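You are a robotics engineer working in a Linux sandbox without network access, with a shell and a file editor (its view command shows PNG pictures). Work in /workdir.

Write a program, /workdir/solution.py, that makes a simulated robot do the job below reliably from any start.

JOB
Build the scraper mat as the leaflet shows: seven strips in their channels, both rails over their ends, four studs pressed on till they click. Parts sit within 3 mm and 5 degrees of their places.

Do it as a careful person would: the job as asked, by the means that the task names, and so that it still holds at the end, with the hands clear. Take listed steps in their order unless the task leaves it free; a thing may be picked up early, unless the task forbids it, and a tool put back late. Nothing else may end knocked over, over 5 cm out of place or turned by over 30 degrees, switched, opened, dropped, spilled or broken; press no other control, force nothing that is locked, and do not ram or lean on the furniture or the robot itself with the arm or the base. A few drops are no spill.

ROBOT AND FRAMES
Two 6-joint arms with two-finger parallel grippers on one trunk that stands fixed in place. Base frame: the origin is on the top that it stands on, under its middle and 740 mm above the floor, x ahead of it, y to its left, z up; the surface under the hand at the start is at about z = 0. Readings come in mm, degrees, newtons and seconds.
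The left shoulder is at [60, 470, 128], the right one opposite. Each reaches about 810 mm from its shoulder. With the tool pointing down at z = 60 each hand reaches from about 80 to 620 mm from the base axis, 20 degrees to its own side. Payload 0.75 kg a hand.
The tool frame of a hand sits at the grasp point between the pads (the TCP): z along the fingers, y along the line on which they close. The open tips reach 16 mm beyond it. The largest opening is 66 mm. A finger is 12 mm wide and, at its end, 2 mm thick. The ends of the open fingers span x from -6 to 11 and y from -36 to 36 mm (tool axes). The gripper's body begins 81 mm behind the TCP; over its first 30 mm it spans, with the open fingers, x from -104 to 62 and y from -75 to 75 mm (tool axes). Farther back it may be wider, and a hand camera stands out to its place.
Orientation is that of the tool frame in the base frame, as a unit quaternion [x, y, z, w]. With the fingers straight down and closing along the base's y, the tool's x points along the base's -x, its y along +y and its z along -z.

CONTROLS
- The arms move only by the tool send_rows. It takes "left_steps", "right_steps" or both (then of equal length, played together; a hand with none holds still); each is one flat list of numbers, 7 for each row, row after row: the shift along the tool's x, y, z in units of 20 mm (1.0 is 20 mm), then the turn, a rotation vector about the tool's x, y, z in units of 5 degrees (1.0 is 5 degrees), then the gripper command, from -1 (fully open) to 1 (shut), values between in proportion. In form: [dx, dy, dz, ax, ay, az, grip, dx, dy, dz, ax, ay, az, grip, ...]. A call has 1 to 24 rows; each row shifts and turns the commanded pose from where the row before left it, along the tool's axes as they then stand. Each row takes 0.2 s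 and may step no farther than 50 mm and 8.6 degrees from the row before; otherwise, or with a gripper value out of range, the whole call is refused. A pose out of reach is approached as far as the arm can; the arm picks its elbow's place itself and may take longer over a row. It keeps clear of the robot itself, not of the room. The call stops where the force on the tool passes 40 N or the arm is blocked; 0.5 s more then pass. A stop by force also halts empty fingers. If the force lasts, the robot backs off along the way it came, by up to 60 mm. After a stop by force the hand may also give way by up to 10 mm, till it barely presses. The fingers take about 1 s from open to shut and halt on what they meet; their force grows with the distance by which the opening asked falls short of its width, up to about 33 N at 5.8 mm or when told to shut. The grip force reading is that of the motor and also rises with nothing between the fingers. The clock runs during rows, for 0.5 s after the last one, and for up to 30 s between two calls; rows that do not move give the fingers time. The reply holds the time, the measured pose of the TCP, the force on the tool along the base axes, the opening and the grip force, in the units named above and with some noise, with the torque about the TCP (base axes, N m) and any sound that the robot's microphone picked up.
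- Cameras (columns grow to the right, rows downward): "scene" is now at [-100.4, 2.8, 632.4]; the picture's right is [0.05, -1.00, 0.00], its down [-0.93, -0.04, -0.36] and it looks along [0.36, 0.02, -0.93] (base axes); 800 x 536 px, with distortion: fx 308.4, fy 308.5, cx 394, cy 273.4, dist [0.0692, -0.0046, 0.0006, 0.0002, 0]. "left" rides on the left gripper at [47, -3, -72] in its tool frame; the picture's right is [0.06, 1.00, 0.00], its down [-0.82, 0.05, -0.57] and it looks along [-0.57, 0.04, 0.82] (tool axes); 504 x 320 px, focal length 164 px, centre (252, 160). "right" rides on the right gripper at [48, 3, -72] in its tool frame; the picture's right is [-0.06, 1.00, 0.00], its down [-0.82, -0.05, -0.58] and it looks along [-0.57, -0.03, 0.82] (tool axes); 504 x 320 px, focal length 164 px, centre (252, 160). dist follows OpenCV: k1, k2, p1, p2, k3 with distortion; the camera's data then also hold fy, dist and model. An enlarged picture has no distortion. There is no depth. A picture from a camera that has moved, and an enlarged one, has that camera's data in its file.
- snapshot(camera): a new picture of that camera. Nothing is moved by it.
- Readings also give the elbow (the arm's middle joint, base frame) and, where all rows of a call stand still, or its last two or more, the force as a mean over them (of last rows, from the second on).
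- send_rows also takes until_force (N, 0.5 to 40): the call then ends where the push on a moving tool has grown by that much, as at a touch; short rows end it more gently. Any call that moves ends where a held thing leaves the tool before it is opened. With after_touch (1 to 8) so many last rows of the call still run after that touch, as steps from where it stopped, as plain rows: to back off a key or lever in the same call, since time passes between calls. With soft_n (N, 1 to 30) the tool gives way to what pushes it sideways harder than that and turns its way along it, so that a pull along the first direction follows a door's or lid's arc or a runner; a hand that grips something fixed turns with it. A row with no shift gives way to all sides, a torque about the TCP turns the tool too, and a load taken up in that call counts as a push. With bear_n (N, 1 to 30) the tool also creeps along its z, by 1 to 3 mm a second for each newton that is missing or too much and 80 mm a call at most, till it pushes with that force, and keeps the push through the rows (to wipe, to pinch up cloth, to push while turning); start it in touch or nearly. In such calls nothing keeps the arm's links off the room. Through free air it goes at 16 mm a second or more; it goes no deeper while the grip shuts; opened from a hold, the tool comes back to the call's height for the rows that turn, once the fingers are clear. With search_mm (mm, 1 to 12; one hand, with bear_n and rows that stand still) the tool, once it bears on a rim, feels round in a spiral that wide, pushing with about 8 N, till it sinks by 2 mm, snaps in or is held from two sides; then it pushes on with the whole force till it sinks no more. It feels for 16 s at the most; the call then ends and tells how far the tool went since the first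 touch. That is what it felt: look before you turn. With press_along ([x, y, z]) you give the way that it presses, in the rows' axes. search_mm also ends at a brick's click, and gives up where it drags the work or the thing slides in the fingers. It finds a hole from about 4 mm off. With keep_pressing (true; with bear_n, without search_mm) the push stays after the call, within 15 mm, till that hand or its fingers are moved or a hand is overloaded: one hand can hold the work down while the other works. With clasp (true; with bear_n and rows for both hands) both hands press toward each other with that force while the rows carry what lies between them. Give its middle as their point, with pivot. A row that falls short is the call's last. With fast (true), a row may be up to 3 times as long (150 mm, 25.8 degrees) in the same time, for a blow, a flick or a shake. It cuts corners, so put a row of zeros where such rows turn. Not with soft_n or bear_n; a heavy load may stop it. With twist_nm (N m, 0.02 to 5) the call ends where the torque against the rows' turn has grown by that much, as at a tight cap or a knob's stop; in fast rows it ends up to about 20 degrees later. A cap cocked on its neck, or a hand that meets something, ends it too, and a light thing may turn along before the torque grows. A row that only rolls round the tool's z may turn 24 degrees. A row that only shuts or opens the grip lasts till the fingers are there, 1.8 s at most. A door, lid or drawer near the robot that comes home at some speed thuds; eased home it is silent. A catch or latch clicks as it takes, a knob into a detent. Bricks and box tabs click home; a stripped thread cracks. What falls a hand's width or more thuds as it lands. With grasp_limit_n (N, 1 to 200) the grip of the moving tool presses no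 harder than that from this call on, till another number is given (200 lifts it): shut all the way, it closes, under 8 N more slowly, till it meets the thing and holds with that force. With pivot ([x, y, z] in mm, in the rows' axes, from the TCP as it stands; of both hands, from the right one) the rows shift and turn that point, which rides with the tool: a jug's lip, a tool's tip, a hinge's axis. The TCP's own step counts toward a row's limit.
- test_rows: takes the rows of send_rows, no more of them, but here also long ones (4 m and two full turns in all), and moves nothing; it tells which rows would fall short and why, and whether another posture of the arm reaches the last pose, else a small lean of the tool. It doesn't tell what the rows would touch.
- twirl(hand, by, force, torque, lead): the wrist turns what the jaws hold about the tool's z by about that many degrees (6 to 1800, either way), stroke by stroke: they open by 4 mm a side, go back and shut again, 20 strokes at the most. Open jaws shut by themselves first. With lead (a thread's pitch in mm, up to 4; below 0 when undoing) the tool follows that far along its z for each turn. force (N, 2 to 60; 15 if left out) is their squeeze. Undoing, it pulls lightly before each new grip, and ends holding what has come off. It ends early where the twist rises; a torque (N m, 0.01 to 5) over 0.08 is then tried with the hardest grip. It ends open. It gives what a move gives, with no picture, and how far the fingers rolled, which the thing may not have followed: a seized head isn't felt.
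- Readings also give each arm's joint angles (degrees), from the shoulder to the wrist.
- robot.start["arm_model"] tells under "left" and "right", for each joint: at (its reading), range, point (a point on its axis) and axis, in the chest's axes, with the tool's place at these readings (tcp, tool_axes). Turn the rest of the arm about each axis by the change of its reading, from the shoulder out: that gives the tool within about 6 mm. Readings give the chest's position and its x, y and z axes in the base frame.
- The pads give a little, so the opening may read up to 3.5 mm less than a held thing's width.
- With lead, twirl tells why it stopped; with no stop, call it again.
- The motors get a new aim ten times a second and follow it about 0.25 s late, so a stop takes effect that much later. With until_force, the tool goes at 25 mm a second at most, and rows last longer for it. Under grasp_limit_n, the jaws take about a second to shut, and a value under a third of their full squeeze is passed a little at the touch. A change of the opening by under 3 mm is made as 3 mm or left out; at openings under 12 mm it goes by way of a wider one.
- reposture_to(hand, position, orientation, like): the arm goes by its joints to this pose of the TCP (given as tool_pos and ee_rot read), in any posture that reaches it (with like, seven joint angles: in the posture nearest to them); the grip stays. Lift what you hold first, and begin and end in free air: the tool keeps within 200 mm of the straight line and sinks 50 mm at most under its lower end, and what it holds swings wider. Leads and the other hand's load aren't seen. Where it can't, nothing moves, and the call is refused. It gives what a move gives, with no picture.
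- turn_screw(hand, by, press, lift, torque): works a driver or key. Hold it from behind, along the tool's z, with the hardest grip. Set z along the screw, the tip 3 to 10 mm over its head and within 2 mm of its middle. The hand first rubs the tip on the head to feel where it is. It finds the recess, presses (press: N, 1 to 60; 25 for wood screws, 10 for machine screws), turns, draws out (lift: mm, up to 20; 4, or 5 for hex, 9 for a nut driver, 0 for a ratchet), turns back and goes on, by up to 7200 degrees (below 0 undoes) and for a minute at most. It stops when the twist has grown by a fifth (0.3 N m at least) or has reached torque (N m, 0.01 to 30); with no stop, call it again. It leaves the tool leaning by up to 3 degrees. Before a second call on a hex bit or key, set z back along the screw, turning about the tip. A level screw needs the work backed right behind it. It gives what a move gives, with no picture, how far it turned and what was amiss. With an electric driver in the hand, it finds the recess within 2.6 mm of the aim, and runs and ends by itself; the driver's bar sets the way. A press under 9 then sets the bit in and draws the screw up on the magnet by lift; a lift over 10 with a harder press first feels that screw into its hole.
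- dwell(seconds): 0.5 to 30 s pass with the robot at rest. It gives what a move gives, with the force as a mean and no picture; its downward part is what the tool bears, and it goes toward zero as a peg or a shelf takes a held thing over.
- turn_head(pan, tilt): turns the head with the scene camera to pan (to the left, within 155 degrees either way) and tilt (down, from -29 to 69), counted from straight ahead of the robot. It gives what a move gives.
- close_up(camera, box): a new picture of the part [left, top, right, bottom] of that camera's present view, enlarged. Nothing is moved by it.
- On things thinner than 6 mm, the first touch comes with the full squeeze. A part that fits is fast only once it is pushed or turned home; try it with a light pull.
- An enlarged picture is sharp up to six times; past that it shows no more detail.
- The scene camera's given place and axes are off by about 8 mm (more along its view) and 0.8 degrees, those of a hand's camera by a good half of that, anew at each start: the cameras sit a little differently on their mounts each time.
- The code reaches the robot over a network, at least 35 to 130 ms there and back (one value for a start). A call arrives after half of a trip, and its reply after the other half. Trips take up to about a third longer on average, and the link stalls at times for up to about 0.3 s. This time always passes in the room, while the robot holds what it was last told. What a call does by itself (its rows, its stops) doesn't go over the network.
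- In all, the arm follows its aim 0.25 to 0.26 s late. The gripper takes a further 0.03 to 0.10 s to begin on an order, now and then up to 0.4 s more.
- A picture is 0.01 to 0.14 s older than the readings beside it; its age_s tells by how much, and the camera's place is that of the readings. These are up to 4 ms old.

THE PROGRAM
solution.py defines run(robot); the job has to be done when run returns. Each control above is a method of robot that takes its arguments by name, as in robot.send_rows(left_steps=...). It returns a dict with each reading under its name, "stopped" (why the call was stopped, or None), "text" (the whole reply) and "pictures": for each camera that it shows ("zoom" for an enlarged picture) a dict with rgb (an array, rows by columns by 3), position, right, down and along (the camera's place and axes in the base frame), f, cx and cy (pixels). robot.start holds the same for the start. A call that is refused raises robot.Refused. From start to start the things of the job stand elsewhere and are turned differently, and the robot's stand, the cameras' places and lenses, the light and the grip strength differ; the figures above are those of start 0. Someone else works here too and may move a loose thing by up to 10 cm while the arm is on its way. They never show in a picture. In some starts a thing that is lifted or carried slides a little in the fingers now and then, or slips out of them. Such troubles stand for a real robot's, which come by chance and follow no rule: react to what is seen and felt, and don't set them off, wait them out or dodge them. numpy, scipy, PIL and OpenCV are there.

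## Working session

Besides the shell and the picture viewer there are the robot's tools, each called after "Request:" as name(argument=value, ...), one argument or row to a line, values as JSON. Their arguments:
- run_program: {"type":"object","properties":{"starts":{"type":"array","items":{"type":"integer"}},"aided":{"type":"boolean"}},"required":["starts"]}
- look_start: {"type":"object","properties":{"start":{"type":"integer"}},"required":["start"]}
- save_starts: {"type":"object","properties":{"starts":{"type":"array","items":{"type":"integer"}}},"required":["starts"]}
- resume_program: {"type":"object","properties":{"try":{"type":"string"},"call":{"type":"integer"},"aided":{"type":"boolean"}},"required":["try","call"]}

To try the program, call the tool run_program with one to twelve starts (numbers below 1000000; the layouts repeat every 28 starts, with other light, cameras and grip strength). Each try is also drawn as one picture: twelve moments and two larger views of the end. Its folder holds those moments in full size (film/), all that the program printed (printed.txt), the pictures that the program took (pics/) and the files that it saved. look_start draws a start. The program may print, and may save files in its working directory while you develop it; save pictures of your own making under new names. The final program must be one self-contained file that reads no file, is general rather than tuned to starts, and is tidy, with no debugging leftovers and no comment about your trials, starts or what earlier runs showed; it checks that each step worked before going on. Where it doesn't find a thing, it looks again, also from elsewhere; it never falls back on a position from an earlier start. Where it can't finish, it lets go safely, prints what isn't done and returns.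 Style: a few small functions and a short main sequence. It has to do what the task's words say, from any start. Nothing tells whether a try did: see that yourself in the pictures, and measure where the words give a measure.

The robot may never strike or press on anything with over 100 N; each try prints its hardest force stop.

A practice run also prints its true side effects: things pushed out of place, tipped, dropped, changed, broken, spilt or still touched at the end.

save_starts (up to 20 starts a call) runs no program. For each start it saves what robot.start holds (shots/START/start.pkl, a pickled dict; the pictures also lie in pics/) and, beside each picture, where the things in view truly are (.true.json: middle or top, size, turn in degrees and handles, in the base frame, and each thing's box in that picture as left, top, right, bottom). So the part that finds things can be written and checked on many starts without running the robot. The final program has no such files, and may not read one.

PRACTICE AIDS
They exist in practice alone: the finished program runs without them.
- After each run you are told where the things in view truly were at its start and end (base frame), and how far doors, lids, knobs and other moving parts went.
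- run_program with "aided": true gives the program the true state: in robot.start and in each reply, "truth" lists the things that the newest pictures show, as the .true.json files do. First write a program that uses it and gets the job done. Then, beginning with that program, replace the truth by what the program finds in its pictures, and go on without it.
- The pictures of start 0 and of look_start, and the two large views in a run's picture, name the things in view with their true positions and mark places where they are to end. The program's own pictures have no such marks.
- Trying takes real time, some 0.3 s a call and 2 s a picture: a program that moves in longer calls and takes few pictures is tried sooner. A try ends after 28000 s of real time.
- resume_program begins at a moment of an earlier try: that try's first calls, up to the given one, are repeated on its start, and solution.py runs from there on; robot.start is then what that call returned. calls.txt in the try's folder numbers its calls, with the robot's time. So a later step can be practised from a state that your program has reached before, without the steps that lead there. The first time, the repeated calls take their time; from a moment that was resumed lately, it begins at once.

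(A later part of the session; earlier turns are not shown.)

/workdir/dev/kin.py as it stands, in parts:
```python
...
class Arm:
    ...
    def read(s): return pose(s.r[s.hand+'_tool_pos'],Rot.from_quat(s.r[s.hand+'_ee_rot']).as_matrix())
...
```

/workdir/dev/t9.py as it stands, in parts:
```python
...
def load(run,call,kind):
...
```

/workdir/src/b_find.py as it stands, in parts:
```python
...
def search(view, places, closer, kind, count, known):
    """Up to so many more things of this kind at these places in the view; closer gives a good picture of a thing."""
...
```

View /tmp/m.png

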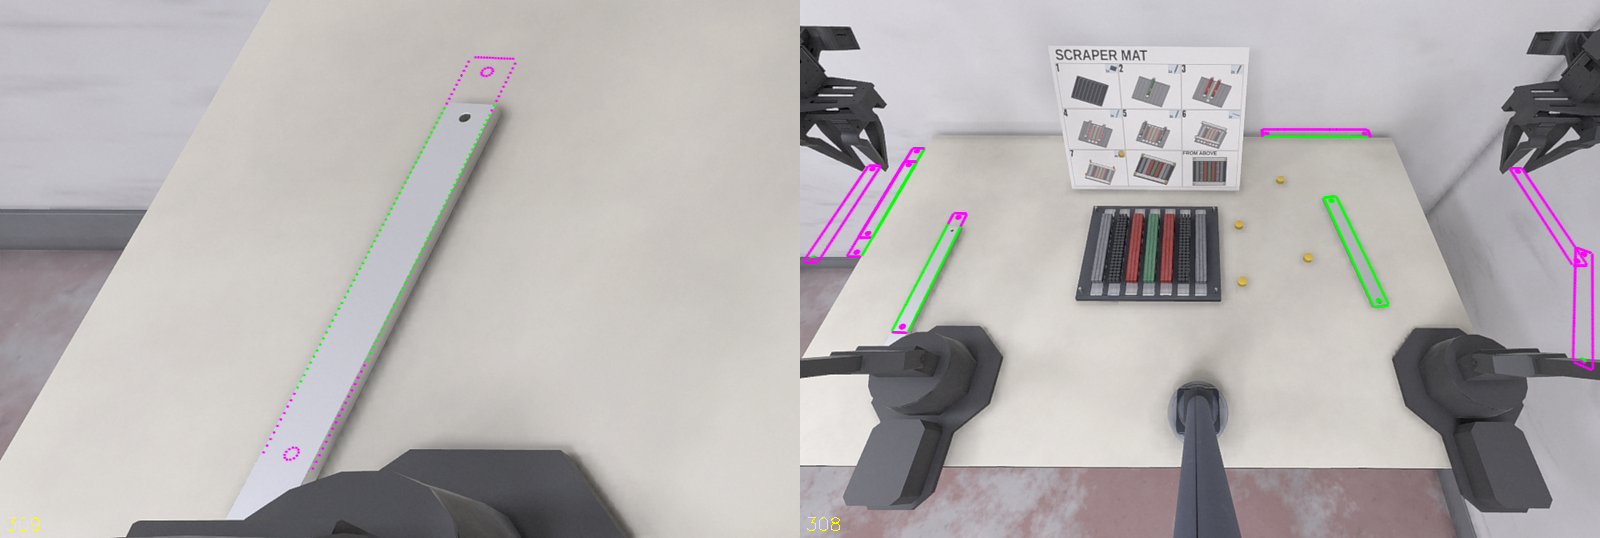

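```bash
cd /workdir && for s in 231 262; do grep -B14 -m1 "STOPPED" runs/023_start$s/log.txt | cut -c1-180; grep -A14 -m1 "STOPPED" runs/023_start$s/log.txt | grep -v refit | cut -c1-180 | tail -8; echo; done; grep -B12 -m1 "doesn't get there" runs/023_start260/log.txt | cut -c1-180
```

```text
[196]   refit stud match 1.00 1.00 moved [-0.24 -0.21 -0.   -0.   -0.   -0.  ] at [ 231.9 -210.8    0.     0.     0.    -0.2]
[196]   refit stud match 1.00 1.00 moved [-0.35 -0.37 -0.   -0.   -0.   -0.  ] at [139.  -11.7   0.    0.    0.   -2.1]
[196] PICK left brush [289.7 283.9  11.    0.    0.    2.4] q0  cost 0.5 hold [0. 0. 1. 0. 0. 0.] goal [332.   28.1   5.    0.    0.   -0.3]
[197]   l 13 at [290.4 285.2  76.1] off [0.6 1.2 2.1] [0.4 0.3 0.1] dq [-0.14  0.07 -0.53 -0.18  0.91  0.06] F [0.5 1.2 4.3] gap 40.6 0.2 t 264.3
[198]   learn l 200 match 0.81 0.99 368 shift [ 0.7 -0.3  0.1] [ 0.49  0.03 -0.04] 
[198]   learn l 1 match 0.88 0.99 360 shift [ 0.  -0.1  0. ] [0.03 0.03 0.01] 
[198]   refit brush match 1.00 1.00 moved [-0.28 -0.19 -0.    0.    0.   -0.01] at [289.5 283.7  -0.    0.    0.    2.4]
[199]   l 3 at [291.1 281.4  29.9] off [ 1.7 -2.3  0.9] [-0.1 -0.1  0.1] dq [ 0.15  0.29 -0.58  0.01  0.21  0.21] F [ 1.7 -0.7  5. ] gap 40.6 0.1 t 265.8
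[200]   l 1 at [288.2 283.7  27.9] off [-1.3 -0.  -1.1] [-0.2 -0.2 -0. ] dq [ 0.15 -0.21  0.52  0.01 -0.59  0.11] F [ 8.  -6.8 -1.7] gap 40.6 0.1 t 266.7
[201]   learn l 200 match 0.99 1.00 236 shift [ 0.2 -0.1  0.5] [-0.09  0.03  0.08] 
[201]   learn l 1 match 0.99 1.00 237 shift [0.  0.  0.1] [-0.02  0.03  0.01] 
[201]   refit brush match 1.00 1.00 moved [ 0.49 -0.17 -0.   -0.   -0.    0.02] at [290.  283.6  -0.    0.    0.    2.4]
[202]   l 4 at [291.3 284.7  12.6] off [1.3 1.1 0.6] [-0.2 -0.  -0.2] dq [-0.41 -0.09 -0.04  0.17  0.04 -0.68] F [ 0.7 -0.6  4. ] gap 40.6 0.1 t 268.4
[203]   l 1 at [290.  284.3  11.2] off [ 0.1  0.7 -0.8] [-0.   0.2 -0.2] dq [-0.21  0.11  0.06  0.17 -0.06 -0.48] F [-0.7  1.5  3.8] gap 40.6 0.1 t 269.3
[204] STOPPED stopped in row 1 (left hand): the force on the tool passed its limit at 40 N (the readings are from after the stop); the commanded pose is now the measured one
[204]   l 1 at [289.3 283.7  11.7] off [0. 0. 0.] [-0. -0.  0.] dq [0. 0. 0. 0. 0. 0.] F [-2.6  0.7  0.9] gap 21.5 27.2 t 270.3
[204] TROUBLE in pick stopped in row 1 (left hand): the force on the tool passed its limit at 40 N (the readings are from after the stop); the commanded pose is now the measured on
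[204] TROUBLE in bring stopped in row 1 (left hand): the force on the tool passed its limit at 40 N (the readings are from after the stop); the commanded pose is now the measured o
[204] RECOVER
[205]   l 8 at [290.3 281.8  87.1] off [ 1.  -1.8  2.1] [-0.5 -0.4 -0.3] dq [ 0.07 -0.24 -0.17  0.15 -0.18 -0.35] F [ 0.6 -0.2 -8.5] gap 21.5 26.8 t 272.6
[207]   l 13 at [301.7 469.8 277.5] off [ 1.7 -0.1 -2.5] [-0.2  0.3  0.1] dq [-0.13  0.4   0.16  0.18 -0.28 -0.04] F [-7.8 -1.1 -9.5] gap 21.5 27.4 t 277.0
[208] SEATED brush False
[208] BRING brush 1

[193]   refit stud match 1.00 1.00 moved [-0.07 -0.1  -0.    0.    0.    0.  ] at [ 571.1 -163.8    0.    -0.    -0.     2.2]
[193]   refit stud match 1.00 1.00 moved [-0.14 -0.19 -0.    0.    0.    0.  ] at [ 379.2 -279.5    0.    -0.    -0.    -2.5]
[193]   refit stud match 1.00 1.00 moved [-0.42 -0.21 -0.   -0.   -0.    0.  ] at [163.4 -75.3   0.    0.    0.   -1.6]
[193]   refit stud match 1.00 1.00 moved [-0.71 -0.4  -0.   -0.   -0.   -0.  ] at [90.8 -8.   0.   0.   0.  -0.3]
[193] PICK left brush [344.7 291.6  11.    0.   -0.    2. ] q0  cost 0.6 hold [0. 0. 1. 0. 0. 0.] goal [340.1  14.4   5.    0.   -0.   -0.2]
[194]   l 13 at [345.  293.2  77.5] off [0.3 1.5 3.5] [-0.1 -0.2 -0.1] dq [-0.25 -0.54 -0.09 -0.01  0.4  -0.35] F [-5.8  2.9  1.3] gap 43.6 0.1 t 249.7
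[195]   learn l 200 match 1.00 0.99 285 shift [ 0.9 -1.1  1.1] [ 0.45  0.03 -0.09] 
[195]   learn l 1 match 1.00 0.99 283 shift [-0.1 -0.2  0.3] [0.14 0.04 0.02] 
[195]   refit brush match 1.00 1.00 moved [-0.02 -0.02 -0.   -0.   -0.   -0.01] at [344.7 291.6   0.    0.   -0.    2. ]
[196]   l 3 at [344.7 289.5  28.6] off [-0.  -2.1 -0.4] [ 0.   0.1 -0. ] dq [ 0.28  0.29 -0.3   0.08  0.13  0.22] F [ 1.9 -1.6  5.6] gap 43.6 0.0 t 251.0
[197]   learn l 200 match 1.00 1.00 181 shift [-0.4  0.6  0.2] [-0.04  0.02  0.07] 
[197]   learn l 1 match 1.00 1.00 181 shift [-0.2  0.   0.1] [-0.03 -0.02  0.01] 
[197]   refit brush match 1.00 0.99 moved [ 0.18 -0.11 -0.    0.    0.    0.05] at [344.9 291.5  -0.    0.   -0.    2. ]
[198]   l 4 at [345.5 292.3  12.6] off [0.6 0.9 0.6] [-0.1 -0.2 -0.2] dq [-0.21 -0.19  0.12  0.06 -0.15 -0.41] F [ 3.3 -1.9  5.3] gap 43.6 0.1 t 252.6
[199] STOPPED stopped in row 1 (left hand): the force on the tool passed its limit at 40 N (the readings are from after the stop); the commanded pose is now the measured one
[199]   l 1 at [345.2 292.5  12.2] off [0. 0. 0.] [0. 0. 0.] dq [0. 0. 0. 0. 0. 0.] F [ 1.3 -0.1  1.6] gap 21.2 33.2 t 253.7
[199] TROUBLE in pick stopped in row 1 (left hand): the force on the tool passed its limit at 40 N (the readings are from after the stop); the commanded pose is now the measured on
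[199] TROUBLE in bring stopped in row 1 (left hand): the force on the tool passed its limit at 40 N (the readings are from after the stop); the commanded pose is now the measured o
[199] RECOVER
[200]   l 8 at [346.2 291.7  87.9] off [ 1.1 -0.8  2.9] [-0.4 -0.4 -0.3] dq [-0.08 -0.4  -0.12  0.17 -0.08 -0.43] F [ 0.1 -0.3 -9.4] gap 21.2 32.8 t 255.9
[202]   l 13 at [300.9 470.6 276.4] off [ 0.9  0.5 -3.6] [ 0.1  0.3 -0. ] dq [ 0.03  0.2   0.55 -0.14 -0.49 -0.03] F [-1.2 -1.4 -8.5] gap 21.2 33.2 t 260.1
[203] SEATED brush False
[203] BRING brush 1

[583]   refit bed match 1.00 1.00 moved [-0.   -0.01 -0.   -0.   -0.   -0.  ] at [345.4 104.4   0.    0.   -0.    0.5]
[584]   learn r 200 match 0.86 0.73 374 shift [ 0.5 -0.2 -1.9] [ 0.45 -0.37 -0.4 ] [ 0.  0.  0. -0. -0.  0.]
[584]   learn r 1 match 0.86 0.73 378 shift [-0.1  0.  -0.9] [ 0.13 -0.15 -0.04] [ 0.  0.  0. -0. -0.  0.]
[584]   learn r 100 match 0.99 0.94 26 shift [0. 0. 0.] [0. 0. 0.] [ 0.2  0.3  0.  -0.  -0.  -0. ]
[584]   learn r 100 match 0.00 0.00 0 shift [0. 0. 0.] [0. 0. 0.] [ 0.  0.  0.  0. -0. -0.]
[584] SIGHT -> [ -94.8 -140.2   86.2   -0.5   -5.1   28.3] grip [ -2.4   0.1  -4.8  -0.2   0.9 -30. ]
[584] THREAD_ON
[585]   r 9 at [243.4 -26.7  57.4] off [ 3.4  5.9 15.7] [ 2.1 -0.8  0.3] dq [-0.15 -1.35 -0.9   0.07  0.05 -0.5 ] F [0.4 3.5 4.9] gap 18.5 28.9 t 732.7
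[586]   r 3 at [241.4 -30.4  51.1] off [1.4 2.2 9.3] [ 1.  -0.4 -0. ] dq [-0.05 -0.95 -0.3  -0.03  0.15  0.  ] F [-0.8 -3.1  1.3] gap 18.5 28.9 t 733.9
[587]   r 2 at [239.4 -31.8  48.7] off [-0.5  0.8  6.9] [ 0.7 -0.4 -0.2] dq [ 0.15 -0.95  0.2  -0.13 -0.05  0.4 ] F [3.2 4.9 5.2] gap 18.5 29.1 t 734.9
[588]   r 2 at [239.6 -31.5  48.7] off [-0.4  1.1  6.9] [ 0.8 -0.4  0.4] dq [ 0.15 -0.95  0.2  -0.13 -0.15 -0.2 ] F [-3.1 -6.8 -0.4] gap 18.5 28.9 t 735.9
[589]   r 2 at [241.3 -31.   52.6] off [ 1.3  1.5 10.8] [ 0.8 -0.1 -0.1] dq [-0.15 -0.95 -0.6   0.17  0.75 -0.1 ] F [ -6.4 -13.8  -2.6] gap 18.5 29.0 t 736.9
[589] TROUBLE in thread_on the arm doesn't get there
```

```bash
cd /workdir && for s in 231 262; do grep -A45 -m1 "STOPPED" runs/023_start$s/log.txt | grep -v -E "refit (leaf|stud|rail|grey|bed)" | cut -c1-200 | tail -n +9 | head -12; echo; done; python3 - <<'EOF'
import pickle,numpy as np
np.set_printoptions(precision=2,suppress=True,linewidth=200)
L=pickle.load(open('runs/023_start260/log.pkl','rb'))
for e in L:
    if 578<=e['call']<=606: print(e['call'],e['side'],'plan',e['plan'],'q-cmd',e['q']-e['cmd'],e['slack'][:3],e['hand'][:3,3])
s=pickle.load(open('shots/8/start.pkl','rb'));print(s['arm_model']['right']['range'])
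EOF
```

```text
[208]   refit brush match 0.33 0.68 moved [ 2.06 -1.22  0.   -0.   -0.   -0.13] at [334.1  26.8   5.    0.    0.   -0.4]
[208]   refit brush match 0.44 0.89 moved [ 1.03 -1.95  2.76 -0.32 -0.01  0.11] at [333.1  26.1   7.8  -0.3  -0.   -0.1]
[208] SEATED brush False
[208] BRING brush 1
[210]   recognise brush [528. 844.   0.] -> 1.9 0.63 brush [541.5 847.8   9.8   0.    0.   -0.2] q2 
[211]   recognise brush [290.  283.6   2.4] -> 0.0 0.00
[212]   recognise brush [568. 800.  -3.] -> 1.0 0.57 brush [580.6 810.1  12.   -0.   -0.   -3.1] q1 
[213]   recognise brush [472. 796.   0.] -> 0.0 0.00
[214]   recognise brush [256. 596. -15.] -> 0.0 0.00
[215]   recognise brush [340. 576. -15.] -> 0.0 0.00
[216]   recognise brush [660. 796.   0.] -> 1.6 0.61 brush [662.4 812.5  12.    0.   -0.   -0.2] q1 
[217]   recognise brush [484. 844.   3.] -> 1.4 0.60 brush [490.4 843.9  12.    0.    0.    1.9] q-1 

[203]   refit brush match 0.30 0.35 moved [ 1.33 -1.02  0.   -0.   -0.    0.01] at [341.4  13.4   5.    0.   -0.   -0.2]
[203]   refit brush match 0.48 0.39 moved [-0.24  1.83 -0.75  0.46  1.78  0.37] at [339.9  16.3   4.3   0.5   1.8   0.2]
[203] SEATED brush False
[203] BRING brush 1
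[205]   recognise brush [564. 776.   0.] -> 0.0 0.00
[206]   recognise brush [344.9 291.5   2. ] -> 0.0 0.00
[207]   recognise brush [508. 776.   0.] -> 0.0 0.00
[208]   recognise brush [520. 828.  -3.] -> 0.0 0.00
[209]   recognise brush [344. 644.  30.] -> 0.0 0.00
[210]   recognise brush [244. 588.  30.] -> 0.0 0.00
[211]   recognise brush [ 424. -332.    3.] -> 0.0 0.00
[212]   recognise brush [ 324. -336.    0.] -> 0.0 0.00

578 right plan [ 36.5    9.16 120.79  -2.23  50.39  10.33] q-cmd [-0.06 -2.89 -0.61  2.91 -3.93 -1.89] [1.   1.   0.65] [ 337.36 -272.89    5.82]
579 right plan [ 36.5    9.16 120.79  -2.23  50.39  10.33] q-cmd [-0.06 -2.89 -0.44  2.73 -3.93 -1.71] [1.   1.   0.47] [ 336.93 -273.52    5.43]
580 right plan [ 36.5   9.  120.9  -2.4  49.6  10.5] q-cmd [ 0.14 -2.63 -0.44  2.53 -3.24 -1.31] [1.   1.   0.47] [ 336.7  -272.93    4.84]
581 right plan [ 36.69   3.33 117.09  -2.56  59.08  10.83] q-cmd [ 0.08 -1.6   1.15  2.04 -4.52 -1.03] [ 0.81 -1.   -1.  ] [ 336.89 -274.44   55.27]
582 right plan [68.83 25.52 79.68 -2.4  74.23 11.06] q-cmd [ 0.42 -4.55  0.67 -2.4  -2.67  1.7 ] [ 1.  1. -1.] [252.41 -34.52  93.87]
585 right plan [68.75 27.95 81.9  -2.07 70.25 10.4 ] q-cmd [ 0.55 -4.08 -0.9  -2.33 -2.34  1.21] [-1.  1.  1.] [243.39 -26.72  57.44]
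586 right plan [68.75 27.95 81.9  -2.07 70.25 10.4 ] q-cmd [ 0.21 -3.68 -1.2  -2.18 -2.19  1.01] [1. 1. 1.] [241.38 -30.44  51.11]
587 right plan [68.75 27.95 81.9  -2.07 70.25 10.4 ] q-cmd [ 0.36 -3.68 -1.01 -2.39 -2.25  1.42] [1. 1. 1.] [239.41 -31.83  48.65]
588 right plan [68.75 27.95 81.9  -2.07 70.25 10.4 ] q-cmd [ 0.78 -3.68 -0.15 -2.62 -2.59  1.41] [-1.  1. -1.] [239.59 -31.5   48.65]
589 right plan [68.75 27.95 81.9  -2.07 70.25 10.4 ] q-cmd [ 0.63 -3.68 -0.76 -2.45 -1.94  1.11] [-1.  1. -1.] [241.27 -31.05  52.59]
590 right plan [68.59 25.13 77.93 -1.9  76.24 10.3 ] q-cmd [ 0.63 -2.3   0.71 -2.45 -3.08  1.13] [-1. -1. -1.] [240.5  -32.81  90.96]
592 right plan [ 36.78   3.59 116.25  -2.27  60.36  10.34] q-cmd [ 0.34  2.34 -0.17  0.02  0.39 -0.03] [-1. -1.  1.] [ 329.37 -277.44   39.2 ]
595 right plan [ 36.75   8.55 119.12  -2.25  52.81  10.34] q-cmd [-0.11 -0.07  0.11  0.07  0.28 -0.46] [-1.  1.  1.] [ 337.96 -275.34   14.01]
596 right plan [ 36.76   9.81 119.74  -2.26  50.92  10.36] q-cmd [-0.35  0.02  0.07  0.03  0.25 -0.22] [1. 1. 1.] [ 337.24 -272.55    2.74]
597 right plan [ 36.8   9.9 119.7  -2.3  50.9  10.6] q-cmd [-0.25  1.16  0.44  0.17  0.04 -0.36] [0. 0. 0.] [ 336.84 -272.13    1.56]
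598 right plan [ 36.79   4.3  116.04  -2.08  60.26  10.56] q-cmd [-0.21  2.09  1.13  0.2  -0.56 -0.42] [-0.22 -1.   -1.  ] [ 336.12 -272.23   50.54]
599 right plan [  0.77 -21.69  98.19  -2.04 104.58   2.87] q-cmd [ 0.22  0.76  1.14  0.02 -0.54  0.01] [-1.    0.57 -1.  ] [ 300.66 -469.69  278.79]
603 right plan [ 37.06   2.81 114.61  -1.94  63.63  10.19] q-cmd [-0.22  0.11  0.74 -0.18  0.4   0.22] [ 1.  1. -1.] [ 334.93 -272.36   70.11]
605 right plan [ 36.79   7.73 118.49  -1.95  54.77  10.24] q-cmd [ 0.07  0.18 -0.11  0.07  0.43  0.08] [-1.  1.  1.] [ 334.49 -270.34   22.38]
[[-175.0, 175.0], [-104.0, 70.0], [0.0, 0.0], [2.0, 178.0], [-175.0, 175.0], [-105.0, 126.0], [-175.0, 175.0]]
```

```bash
cd /workdir && python3 - <<'EOF'
import pickle,numpy as np,glob
np.set_printoptions(precision=1,suppress=True,linewidth=200)
L=pickle.load(open('runs/023_start260/log.pkl','rb'))
R=[e for e in L if e['side']=='right' and e['call']<580]
k=[i for i,e in enumerate(R) if abs((e['q']-e['cmd'])[3:]).max()>1.5][0]
for e in R[k-4:k+5]: print(e['call'],'plan',e['plan'],'q-cmd',e['q']-e['cmd'],e['hand'][:3,3],e['F'],e['held'])
print()
for f in sorted(glob.glob('runs/02[0123]_start*/log.pkl')):
    L=pickle.load(open(f,'rb'))
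    for side in ('left','right'):
        d=np.array([abs((e['q']-e['cmd'])[3:]).max() for e in L if e['side']==side]);c=[e['call'] for e in L if e['side']==side]
        if len(d)>20:
            m=np.array([d[i:i+8].min() for i in range(len(d)-8)])
            if m.max()>1: print(f[5:17],side,'persistent offset %.1f'%m.max(),'from call',c[np.argmax(m>1)])
EOF
```

```text
554 plan [ 46.8  38.1  74.8   4.8  48.8 -14.3] q-cmd [ 0.2 -1.9 -1.   0.5 -1.   0. ] [455.6 -29.4  29.5] [4.2, 6.5, 18.0] None
555 plan [ 46.8  38.5  75.    4.8  49.  -14.3] q-cmd [ 0.2 -2.3 -1.2  0.5 -1.2  0.1] [455.6 -29.4  29.5] [10.1, 11.5, 22.5] None
556 plan [ 46.8  38.9  75.3   4.8  49.1 -14.3] q-cmd [ 0.1 -2.7 -1.5  0.8 -1.4 -0.5] [456.3 -29.4  29.7] [12.6, 14.7, 25.8] None
557 plan [ 46.8  39.3  75.6   4.7  49.2 -14.3] q-cmd [ 0.1 -3.1 -1.7  0.9 -1.5 -0.4] [455.7 -29.6  29.1] [16.7, 20.0, 30.0] None
558 plan [ 46.8  39.6  75.8   4.7  49.3 -14.3] q-cmd [ 0.1 -3.6 -1.9  1.2 -1.7 -0.7] [455.2 -29.1  29.8] [3.8, 5.1, 2.5] None
559 plan [ 46.8  40.   76.1   4.7  49.4 -14.3] q-cmd [ 0.1 -3.9 -2.1  1.1 -1.8 -0.7] [455.3 -29.3  29.7] [-4.8, -2.8, 3.9] None
560 plan [ 46.8  40.4  76.4   4.7  49.5 -14.3] q-cmd [ 0.1 -4.3 -2.4  1.2 -2.1 -0.8] [455.4 -28.8  29.9] [1.2, 3.1, 9.1] None
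561 plan [ 46.8  40.8  76.7   4.7  49.7 -14.3] q-cmd [ 0.1 -4.7 -2.7  1.2 -2.2 -0.7] [455.6 -29.   29.9] [4.6, 4.5, 11.5] None
562 plan [ 46.8  41.2  76.9   4.6  49.8 -14.3] q-cmd [ 0.1 -5.1 -2.9  1.3 -2.3 -0.7] [455.1 -29.2  29.3] [9.0, 9.5, 16.2] None

020_start170 left persistent offset 1.1 from call 472
023_start260 right persistent offset 3.2 from call 554
```

```bash
cd /workdir && awk -F'[][]' '$2>=546 && $2<=576' runs/023_start260/log.txt | grep -v -E "learn|refit" | sed -E 's/ off .* dq/ dq/' | cut -c1-150 | grep -v -E "^\[[0-9]+\]   r [0-9]+ at.*gap 0.0.*XX" | head -60; grep -c "heard: snap" runs/023_start*/log.txt | tr '\n' ' '
```

```text
[546]   r 1 at [458.7 -25.7  41.8] dq [ 0.05 -0.14 -0.08 -0.19  0.11  0.04] F [4.  1.8 5.3] gap 0.0 22.9 t 679.5
[547]   r 1 at [458.1 -26.5  36.6] dq [ 0.05  0.26  0.12 -0.19 -0.09  0.44] F [-4.9 -5.9  2.5] gap 0.0 23.0 t 680.3
[548]   r 1 at [459.3 -24.5  41.2] dq [-0.05  0.16 -0.48  0.31  0.21 -0.36] F [-1.4 -1.6 -7.8] gap 0.0 23.2 t 681.1
[549]   r 1 at [459.9 -26.2  42. ] dq [ 0.05 -0.24  0.12 -0.59 -0.29  0.54] F [14.3 14.1 -1.1] gap 0.0 22.6 t 681.9
[550]   r 1 at [457.2 -24.6  39.1] dq [ 0.05  0.06  0.12  0.51 -0.19 -0.46] F [-8.1 -5.8  0.3] gap 0.0 22.5 t 682.8
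[551]   r 6 at [458.1 -28.1  31.6] dq [-0.15 -0.53  0.4   0.13  0.2  -0.09] F [-0.4 -0.5  6.7] gap 0.0 23.2 t 684.6
[552]   r 9 at [456.8 -29.2  29.3] dq [ 0.   -1.26 -0.51  0.16 -0.5   0.2 ] F [11.4 13.2 16.3] gap 0.0 23.3 t 687.0
[552] PUSH 10 [11.4 13.2 16.3] [456.8 -29.2  29.3] 
[553]   r 3 at [456.5 -29.5  30.2] dq [ 0.   -1.84 -0.58  0.18 -0.71  0.2 ] F [ 2.   4.2 14.3] gap 0.0 22.8 t 688.1
[553] PUSH 13 [ 2.   4.2 14.3] [456.5 -29.5  30.2] 
[554]   r 3 at [455.6 -29.4  29.5] dq [ 0.1  -2.22 -0.75  0.1  -0.83  0.3 ] F [ 4.2  6.5 18. ] gap 0.0 22.4 t 689.3
[554] PUSH 16 [ 4.2  6.5 18. ] [455.6 -29.4  29.5] 
[555]   r 3 at [455.6 -29.4  29.5] dq [ 0.1  -2.6  -1.03  0.12 -0.95  0.4 ] F [10.1 11.5 22.5] gap 0.0 22.4 t 690.5
[555] PUSH 19 [10.1 11.5 22.5] [455.6 -29.4  29.5] 
[556]   r 3 at [456.3 -29.4  29.7] dq [ 0.   -2.98 -1.3   0.34 -1.17 -0.2 ] F [12.6 14.7 25.8] gap 0.0 22.7 t 691.7
[556] PUSH 22 [12.6 14.7 25.8] [456.3 -29.4  29.7] 
[557]   r 3 at [455.7 -29.6  29.1] dq [ 0.   -3.36 -1.47  0.46 -1.29 -0.1 ] F [16.7 20.  30. ] gap 0.0 22.5 t 692.9
[557] PUSH 25 [16.7 20.  30. ] [455.7 -29.6  29.1] 
[558]   r 3 at [455.2 -29.1  29.8] dq [ 0.   -3.84 -1.65  0.78 -1.51 -0.4 ] F [3.8 5.1 2.5] gap 0.0 0.0 t 694.6
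[558] PUSH 28 [3.8 5.1 2.5] [455.2 -29.1  29.8] 
[559]   r 3 at [455.3 -29.3  29.7] dq [ 0.   -4.22 -1.92  0.69 -1.63 -0.4 ] F [-4.8 -2.8  3.9] gap 0.0 0.1 t 695.8
[559] PUSH 31 [-4.8 -2.8  3.9] [455.3 -29.3  29.7] 
[560]   r 3 at [455.4 -28.8  29.9] dq [ 0.   -4.6  -2.19  0.81 -1.85 -0.5 ] F [1.2 3.1 9.1] gap 0.0 0.1 t 697.0
[560] PUSH 34 [1.2 3.1 9.1] [455.4 -28.8  29.9] 
[561]   r 3 at [455.6 -29.   29.9] dq [ 0.   -4.98 -2.46  0.73 -1.97 -0.4 ] F [ 4.6  4.5 11.5] gap 0.0 0.0 t 698.2
[561] PUSH 37 [ 4.6  4.5 11.5] [455.6 -29.   29.9] 
[562]   r 3 at [455.1 -29.2  29.3] dq [ 0.   -5.36 -2.64  0.85 -2.08 -0.4 ] F [ 9.   9.5 16.2] gap 0.0 0.1 t 699.4
[562] PUSH 40 [ 9.   9.5 16.2] [455.1 -29.2  29.3] 
[563]   r 3 at [455.  -29.2  29.3] dq [ 0.   -5.74 -2.91  0.87 -2.2  -0.3 ] F [ 9.2  8.8 17.1] gap 0.0 0.0 t 700.5
[563] PUSH 43 [ 9.2  8.8 17.1] [455.  -29.2  29.3] 
[564] TEXT heard: snap
[564]   r 10 at [468.5 -16.   90.7] dq [ 0.  -5.  -0.5  0.5 -2.2 -0.1] F [ 4.6  4.5 -4.5] gap 0.0 0.0 t 703.1
[564] PUSH 0 [ 4.6  4.5 -4.5] [468.5 -16.   90.7] CLICK
[565]   r 12 at [469.1 -15.7 203.7] dq [-0.09 -6.29  1.42  0.55 -3.26 -0.14] F [ 0.  -0.1 -6.9] gap 0.0 0.2 t 706.1
[565] PRESS -> True
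[566]   r 23 at [ 292.7 -481.1  270.5] dq [-7.94 -2.03  3.61  5.56 -1.88 -6.18] F [ 3.6  1.1 -3.3] gap 0.0 0.1 t 711.8
[566] DO_STEP -> ok
[566] DO_STEP stud [-108. -138.]
[567] empty stud False
[567] BRING stud 0
[568] PICK right stud [ 334.5 -274.7    6.    -0.    -0.    -0.9] q0  cost 0.0 hold [ 0.  0. -1.  0.  0. 30.] goal [238.7 -34.6  21.    0.   -0.   30.
[569]   r 14 at [ 342.  -254.    84.8] dq [ 2.67 -1.24 -2.2  -1.27 -1.02  1.93] F [-7.7 -7.1 -0.5] gap 41.2 0.0 t 715.9
[571]   r 3 at [ 341.3 -264.1   31.3] dq [ 0.47 -0.58 -1.41  0.52 -0.27  0.13] F [1.8 2.6 5.8] gap 41.2 0.2 t 717.2
[572]   r 1 at [ 336.3 -271.3   24. ] dq [ 0.07 -0.28 -0.11  0.42 -0.57 -0.27] F [0.9 1.  4.2] gap 41.2 0.1 t 718.0
[573]   r 1 at [ 336.  -274.5   22.2] dq [ 0.07 -0.18  0.19 -0.38 -0.57  0.03] F [2.5 1.8 5.2] gap 41.2 0.1 t 718.8
[575]   r 4 at [ 338.  -271.     7.2] dq [ 0.1  -0.26 -0.19  0.13 -0.79  0.07] F [1.5 2.1 6.1] gap 41.2 0.1 t 720.3
[576]   r 2 at [ 337.4 -272.9    5.8] dq [-0.1  -0.16  0.01  0.13 -0.79 -0.23] F [1.6 3.  3.7] gap 41.2 0.2 t 721.3
runs/023_start231/log.txt:4 runs/023_start253/log.txt:4 runs/023_start256/log.txt:4 runs/023_start257/log.txt:4 runs/023_start258/log.txt:4 runs/023_start260/log.txt:4 runs/023_start262/log.txt:4 runs/023_start264/log.txt:4 runs/023_start266/log.txt:0 runs/023_start267/log.txt:4 runs/023_start269/log.txt:4 runs/023_start270/log.txt:4 
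```

```bash
cd /workdir && grep -rh "joints allow" runs/*/printed.txt runs/*/log.txt 2>/dev/null | sed -E 's/[0-9.]+/N/g' | sort | uniq -c | sort -rn | head -5 | cut -c1-400; sed -n 555,566p runs/023_start260/calls.txt; grep -h TEXT runs/02[0-3]_start*/log.txt | sed -E 's/^\[[0-9]+\] //; s/[0-9.]+/N/g' | sort | uniq -c | sort -rn | cut -c1-260
```

```text
    375 [N] TEXT left joints allow a turn about the tool's z of: [N, -N]
    273 [N] TEXT right joints allow a turn about the tool's z of: [N, -N]
      1 right joints allow a turn about the tool's z of: [N, -N]
555 690.5 s send_rows
556 691.7 s send_rows
557 692.9 s send_rows
558 694.6 s send_rows
559 695.8 s send_rows
560 697.0 s send_rows
561 698.2 s send_rows
562 699.4 s send_rows
563 700.5 s send_rows
564 703.1 s send_rows
565 706.1 s send_rows
566 711.8 s send_rows
    184 TEXT heard: snap
     13 TEXT stopped in row N (right hand): the force on the tool passed its limit at N N (the readings are from after the stop); the commanded pose is now the measured one
      8 TEXT stopped in row N (right hand): the held thing left the tool; the commanded pose is now the measured one
      8 TEXT stopped in row N (left hand): the held thing left the tool; the commanded pose is now the measured one
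      2 TEXT stopped in row N (left hand): the force on the tool passed its limit at N N (the readings are from after the stop); the commanded pose is now the measured one
      2 TEXT heard: thud
```

```bash
cd /workdir && cat > dev/t22.py <<'EOF'
import glob,re,collections
seen=collections.Counter();out=[]
for f in sorted(glob.glob('runs/019_start*/log.txt')+glob.glob('runs/02[0-9]_start*/log.txt')):
    L=open(f).read().split('\n')
    for i,l in enumerate(L):
        m=re.search(r'^\[(\d+)\]\s+recognise (\w+) \[.*?\] -> (\S+) (\S+) \w+ \[(.*?)\] (q\S+) ?(\w*)',l)
        if m and float(m[3])>1.5 and float(m[4])<.9:
            p=[float(x) for x in m[5].split()]
            key=(f,m[2],round(p[0]/20),round(p[1]/20))
            seen[key]+=1
            if seen[key]>1: continue
            res='-'
            for j in range(i,min(len(L),i+400)):
                k=re.search(r'\] PICK (?:left|right) (\w+) \[(.*?)\]',L[j])
                if k and k[1]==m[2] and sum((float(a)-b)**2 for a,b in zip(k[2].split()[:2],p))<100:
                    res=next(('picked' if 'PICK ->' in x else x.split('pick')[1][:30]) for x in L[j:] if 'PICK ->' in x or 'TROUBLE in pick' in x);break
            print(f[5:17],m[1],m[2],m[3],m[4],[round(x) for x in p[:3]],m[6],m[7],res)
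EOF
python3 dev/t22.py
```

```text
019_start141 38 green 3.4 0.76 [288, -346, 12] q1  -
019_start141 179 brush 4.9 0.84 [168, 1, 11] q0  picked
019_start143 21 leaflet 3.7 0.87 [543, 48, 0] q0  -
019_start144 30 leaflet 3.1 0.80 [508, 213, 0] q0  -
019_start144 42 brush 5.4 0.89 [339, 478, 11] q0  picked
019_start149 22 leaflet 3.6 0.86 [502, 44, 0] q0  -
019_start149 187 brush 5.2 0.87 [130, 0, 11] q0  picked
019_start150 29 brush 4.6 0.82 [344, 503, 11] q0   it is no longer there
019_start150 182 brush 5.1 0.86 [374, 444, 11] q0  picked
019_start151 21 leaflet 3.3 0.83 [532, 94, 0] q0  -
019_start154 26 brush 5.2 0.87 [309, 472, 11] q0  picked
019_start154 91 red 3.2 0.77 [488, -62, 11] q0  -
019_start154 115 red 2.8 0.74 [129, -59, 11] q0  -
019_start159 30 leaflet 3.3 0.82 [500, 87, 0] q0  -
019_start159 47 green 3.5 0.76 [298, -543, 12] q1  -
019_start162 21 leaflet 3.9 0.89 [517, 55, 0] q0  -
019_start162 26 brush 4.4 0.81 [411, 458, 11] q0  -
019_start162 249 grey 2.3 0.73 [511, 145, 23] q1 askew  the grasp has missed
019_start162 294 grey 3.8 0.85 [395, 605, 20] q-2 askew  the hand's camera doesn't sho
019_start162 468 grey 2.8 0.78 [372, 604, 16] q1 askew -
019_start162 573 grey 2.0 0.72 [219, 24, 24] q-1 askew  it lies another way up
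019_start162 662 grey 2.4 0.75 [208, 21, 19] q-1 askew  something is in the way
019_start163 21 leaflet 3.1 0.80 [514, 151, 0] q0  -
019_start165 39 green 4.3 0.88 [355, -309, 12] q1  -
019_start165 168 brush 5.1 0.86 [130, 0, 11] q0  picked
019_start167 22 leaflet 3.3 0.82 [497, 69, 0] q0  -
019_start167 32 brush 5.0 0.86 [419, 386, 11] q0  picked
019_start167 185 brush 5.5 0.89 [130, -1, 11] q0  picked
020_start170 21 leaflet 3.2 0.81 [494, 124, 0] q0  -
020_start170 33 brush 4.7 0.83 [312, 506, 11] q0  picked
020_start171 26 brush 4.4 0.81 [365, 420, 11] q0  picked
020_start173 21 leaflet 3.6 0.85 [502, 94, 0] q0  -
020_start174 26 brush 5.3 0.88 [326, 478, 11] q0  picked
020_start175 21 leaflet 3.2 0.81 [534, 94, 0] q0  -
020_start175 32 brush 4.5 0.82 [387, 484, 11] q0  picked
020_start176 22 leaflet 3.2 0.81 [534, 212, 0] q0  -
020_start176 33 brush 5.2 0.87 [318, 485, 11] q0  picked
020_start177 173 brush 4.7 0.83 [131, 0, 11] q0  picked
020_start180 21 leaflet 3.2 0.81 [513, 117, 0] q0  -
020_start180 33 brush 5.1 0.86 [424, 466, 11] q0  picked
020_start181 21 leaflet 3.2 0.81 [546, 103, 0] q0  -
020_start181 33 brush 5.5 0.89 [448, 490, 11] q0  picked
020_start181 45 green 3.5 0.81 [283, -242, 12] q-1  -
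020_start183 21 leaflet 3.5 0.84 [536, 108, 0] q0  -
020_start183 26 brush 4.5 0.81 [340, 587, 11] q0  picked
020_start183 373 rail 4.1 0.78 [278, 100, 30] q0 askew picked
020_start183 374 rail 2.2 0.65 [241, 101, 27] q0 askew -
020_start190 26 brush 4.7 0.83 [421, 450, 11] q0  picked
020_start193 39 green 2.8 0.72 [336, -320, 12] q1  -
020_start193 175 brush 4.8 0.83 [130, 0, 11] q0  picked
021_start184 21 leaflet 3.7 0.87 [519, 87, 0] q0  -
021_start184 25 brush 5.2 0.87 [266, 294, 11] q0  picked
021_start184 26 brush 4.2 0.79 [332, 473, 11] q0  picked
021_start185 43 brush 5.3 0.89 [387, 475, 11] q0  picked
021_start185 154 red 3.3 0.79 [150, -1, 11] q0  -
021_start186 21 leaflet 3.2 0.81 [518, 90, 0] q0  -
021_start186 33 brush 4.8 0.84 [362, 486, 11] q0  picked
021_start186 120 red 2.8 0.74 [354, -88, 11] q0  -
021_start188 21 leaflet 3.5 0.84 [469, 122, 0] q0  -
021_start188 25 brush 4.5 0.83 [279, 465, 11] q0  picked
021_start189 25 leaflet 3.3 0.82 [507, 32, 0] q0  -
021_start189 30 brush 5.2 0.87 [211, 266, 11] q0  picked
021_start189 42 green 3.5 0.77 [336, -251, 12] q1  -
021_start192 22 leaflet 2.9 0.78 [531, 191, 0] q0  -
021_start192 33 brush 4.5 0.82 [403, 634, 11] q0  picked
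021_start194 22 leaflet 3.9 0.89 [529, 56, 0] q0  -
021_start194 75 red 2.8 0.74 [296, 532, 11] q0  -
021_start194 179 brush 5.4 0.88 [130, 1, 11] q0  picked
021_start196 26 brush 4.6 0.82 [291, 419, 11] q0  picked
021_start197 21 leaflet 3.9 0.89 [525, 43, 0] q0  -
021_start197 38 green 3.4 0.76 [306, -359, 12] q1  -
021_start197 180 brush 4.7 0.83 [170, 39, 11] q0  picked
021_start200 21 leaflet 3.8 0.88 [517, 202, 0] q0  -
021_start209 21 leaflet 3.9 0.89 [534, 110, 0] q0  -
021_start209 26 brush 4.8 0.84 [436, 496, 11] q0  picked
021_start223 22 leaflet 3.7 0.87 [504, 68, 0] q0  -
021_start223 26 brush 4.9 0.85 [422, 385, 11] q0  picked
021_start223 173 brush 5.4 0.88 [130, -1, 11] q0   it is no longer there
021_start223 186 brush 5.4 0.88 [77, -50, 11] q0  picked
022_start224 21 leaflet 3.8 0.88 [496, 52, 0] q0  -
022_start226 21 leaflet 3.4 0.84 [506, 131, 0] q0  -
022_start227 21 leaflet 3.8 0.88 [536, 46, 0] q0  -
022_start235 21 leaflet 3.0 0.79 [533, 100, 0] q0  -
022_start235 32 brush 5.4 0.89 [422, 455, 11] q0  picked
022_start238 21 leaflet 3.6 0.86 [542, 110, 0] q0  -
022_start238 26 brush 4.9 0.85 [329, 473, 11] q0  picked
022_start240 21 leaflet 3.8 0.88 [529, 79, 0] q0  -
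022_start240 25 brush 5.2 0.87 [278, 285, 11] q0  picked
022_start240 26 brush 5.4 0.89 [343, 464, 11] q0  picked
022_start243 21 leaflet 3.5 0.84 [516, 84, 0] q0  -
022_start243 173 brush 5.4 0.89 [129, 0, 11] q0  picked
022_start244 21 leaflet 3.6 0.85 [481, 131, 0] q0  -
022_start244 59 green 4.2 0.82 [148, 43, 12] q-1  -
022_start247 21 leaflet 3.2 0.82 [522, 158, 0] q0  -
022_start247 35 grey 4.8 0.84 [351, 353, 11] q0  -
022_start249 38 green 3.0 0.73 [333, -308, 12] q1  -
023_start231 21 leaflet 3.5 0.84 [519, 84, 0] q0  -
023_start231 26 brush 4.8 0.84 [372, 474, 11] q0  picked
023_start231 143 red 2.8 0.74 [111, 20, 11] q0  -
023_start231 210 brush 1.9 0.63 [542, 848, 10] q2   the hand's camera doesn't sho
023_start231 216 brush 1.6 0.61 [662, 812, 12] q1  -
023_start231 226 brush 4.7 0.83 [302, 471, 11] q0  picked
023_start256 21 leaflet 3.8 0.88 [516, 207, 0] q0  -
023_start256 154 red 2.9 0.74 [152, -100, 11] q0  -
023_start257 21 leaflet 3.0 0.79 [508, 103, 0] q0  -
023_start258 26 brush 5.4 0.89 [319, 466, 11] q0  picked
023_start260 21 leaflet 3.2 0.81 [520, 223, 0] q0  -
023_start260 329 leaflet 3.3 0.82 [513, 151, 0] q0  -
023_start262 21 leaflet 3.8 0.88 [530, 85, 0] q0  -
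023_start262 25 brush 5.1 0.87 [324, 491, 11] q0  picked
023_start262 242 brush 1.9 0.62 [310, 714, 12] q-1   it is no longer there
023_start262 246 brush 1.8 0.66 [328, 629, 11] q0  -
023_start262 258 brush 5.0 0.85 [300, 480, 11] q0  picked
023_start264 21 leaflet 3.6 0.86 [522, 116, 0] q0  -
023_start266 21 leaflet 3.7 0.87 [533, 99, 0] q0  -
023_start266 26 brush 5.3 0.88 [320, 463, 11] q0  picked
023_start266 143 red 3.4 0.80 [500, -76, 12] q1  -
023_start266 358 rail 2.2 0.64 [344, -366, 19] q0 askew  the hand's camera doesn't sho
023_start267 21 leaflet 3.5 0.85 [525, 122, 0] q0  -
023_start267 26 brush 4.6 0.82 [328, 599, 11] q0  picked
023_start269 21 leaflet 3.5 0.85 [530, 96, 0] q0  -
023_start269 26 brush 4.9 0.85 [397, 481, 11] q0  picked
023_start270 21 leaflet 3.8 0.88 [519, 77, 0] q0  -
023_start270 26 brush 5.3 0.88 [363, 474, 11] q0  picked
023_start270 38 green 3.1 0.74 [175, -221, 12] q1  -
023_start270 114 red 2.7 0.74 [354, -101, 11] q0  -
```

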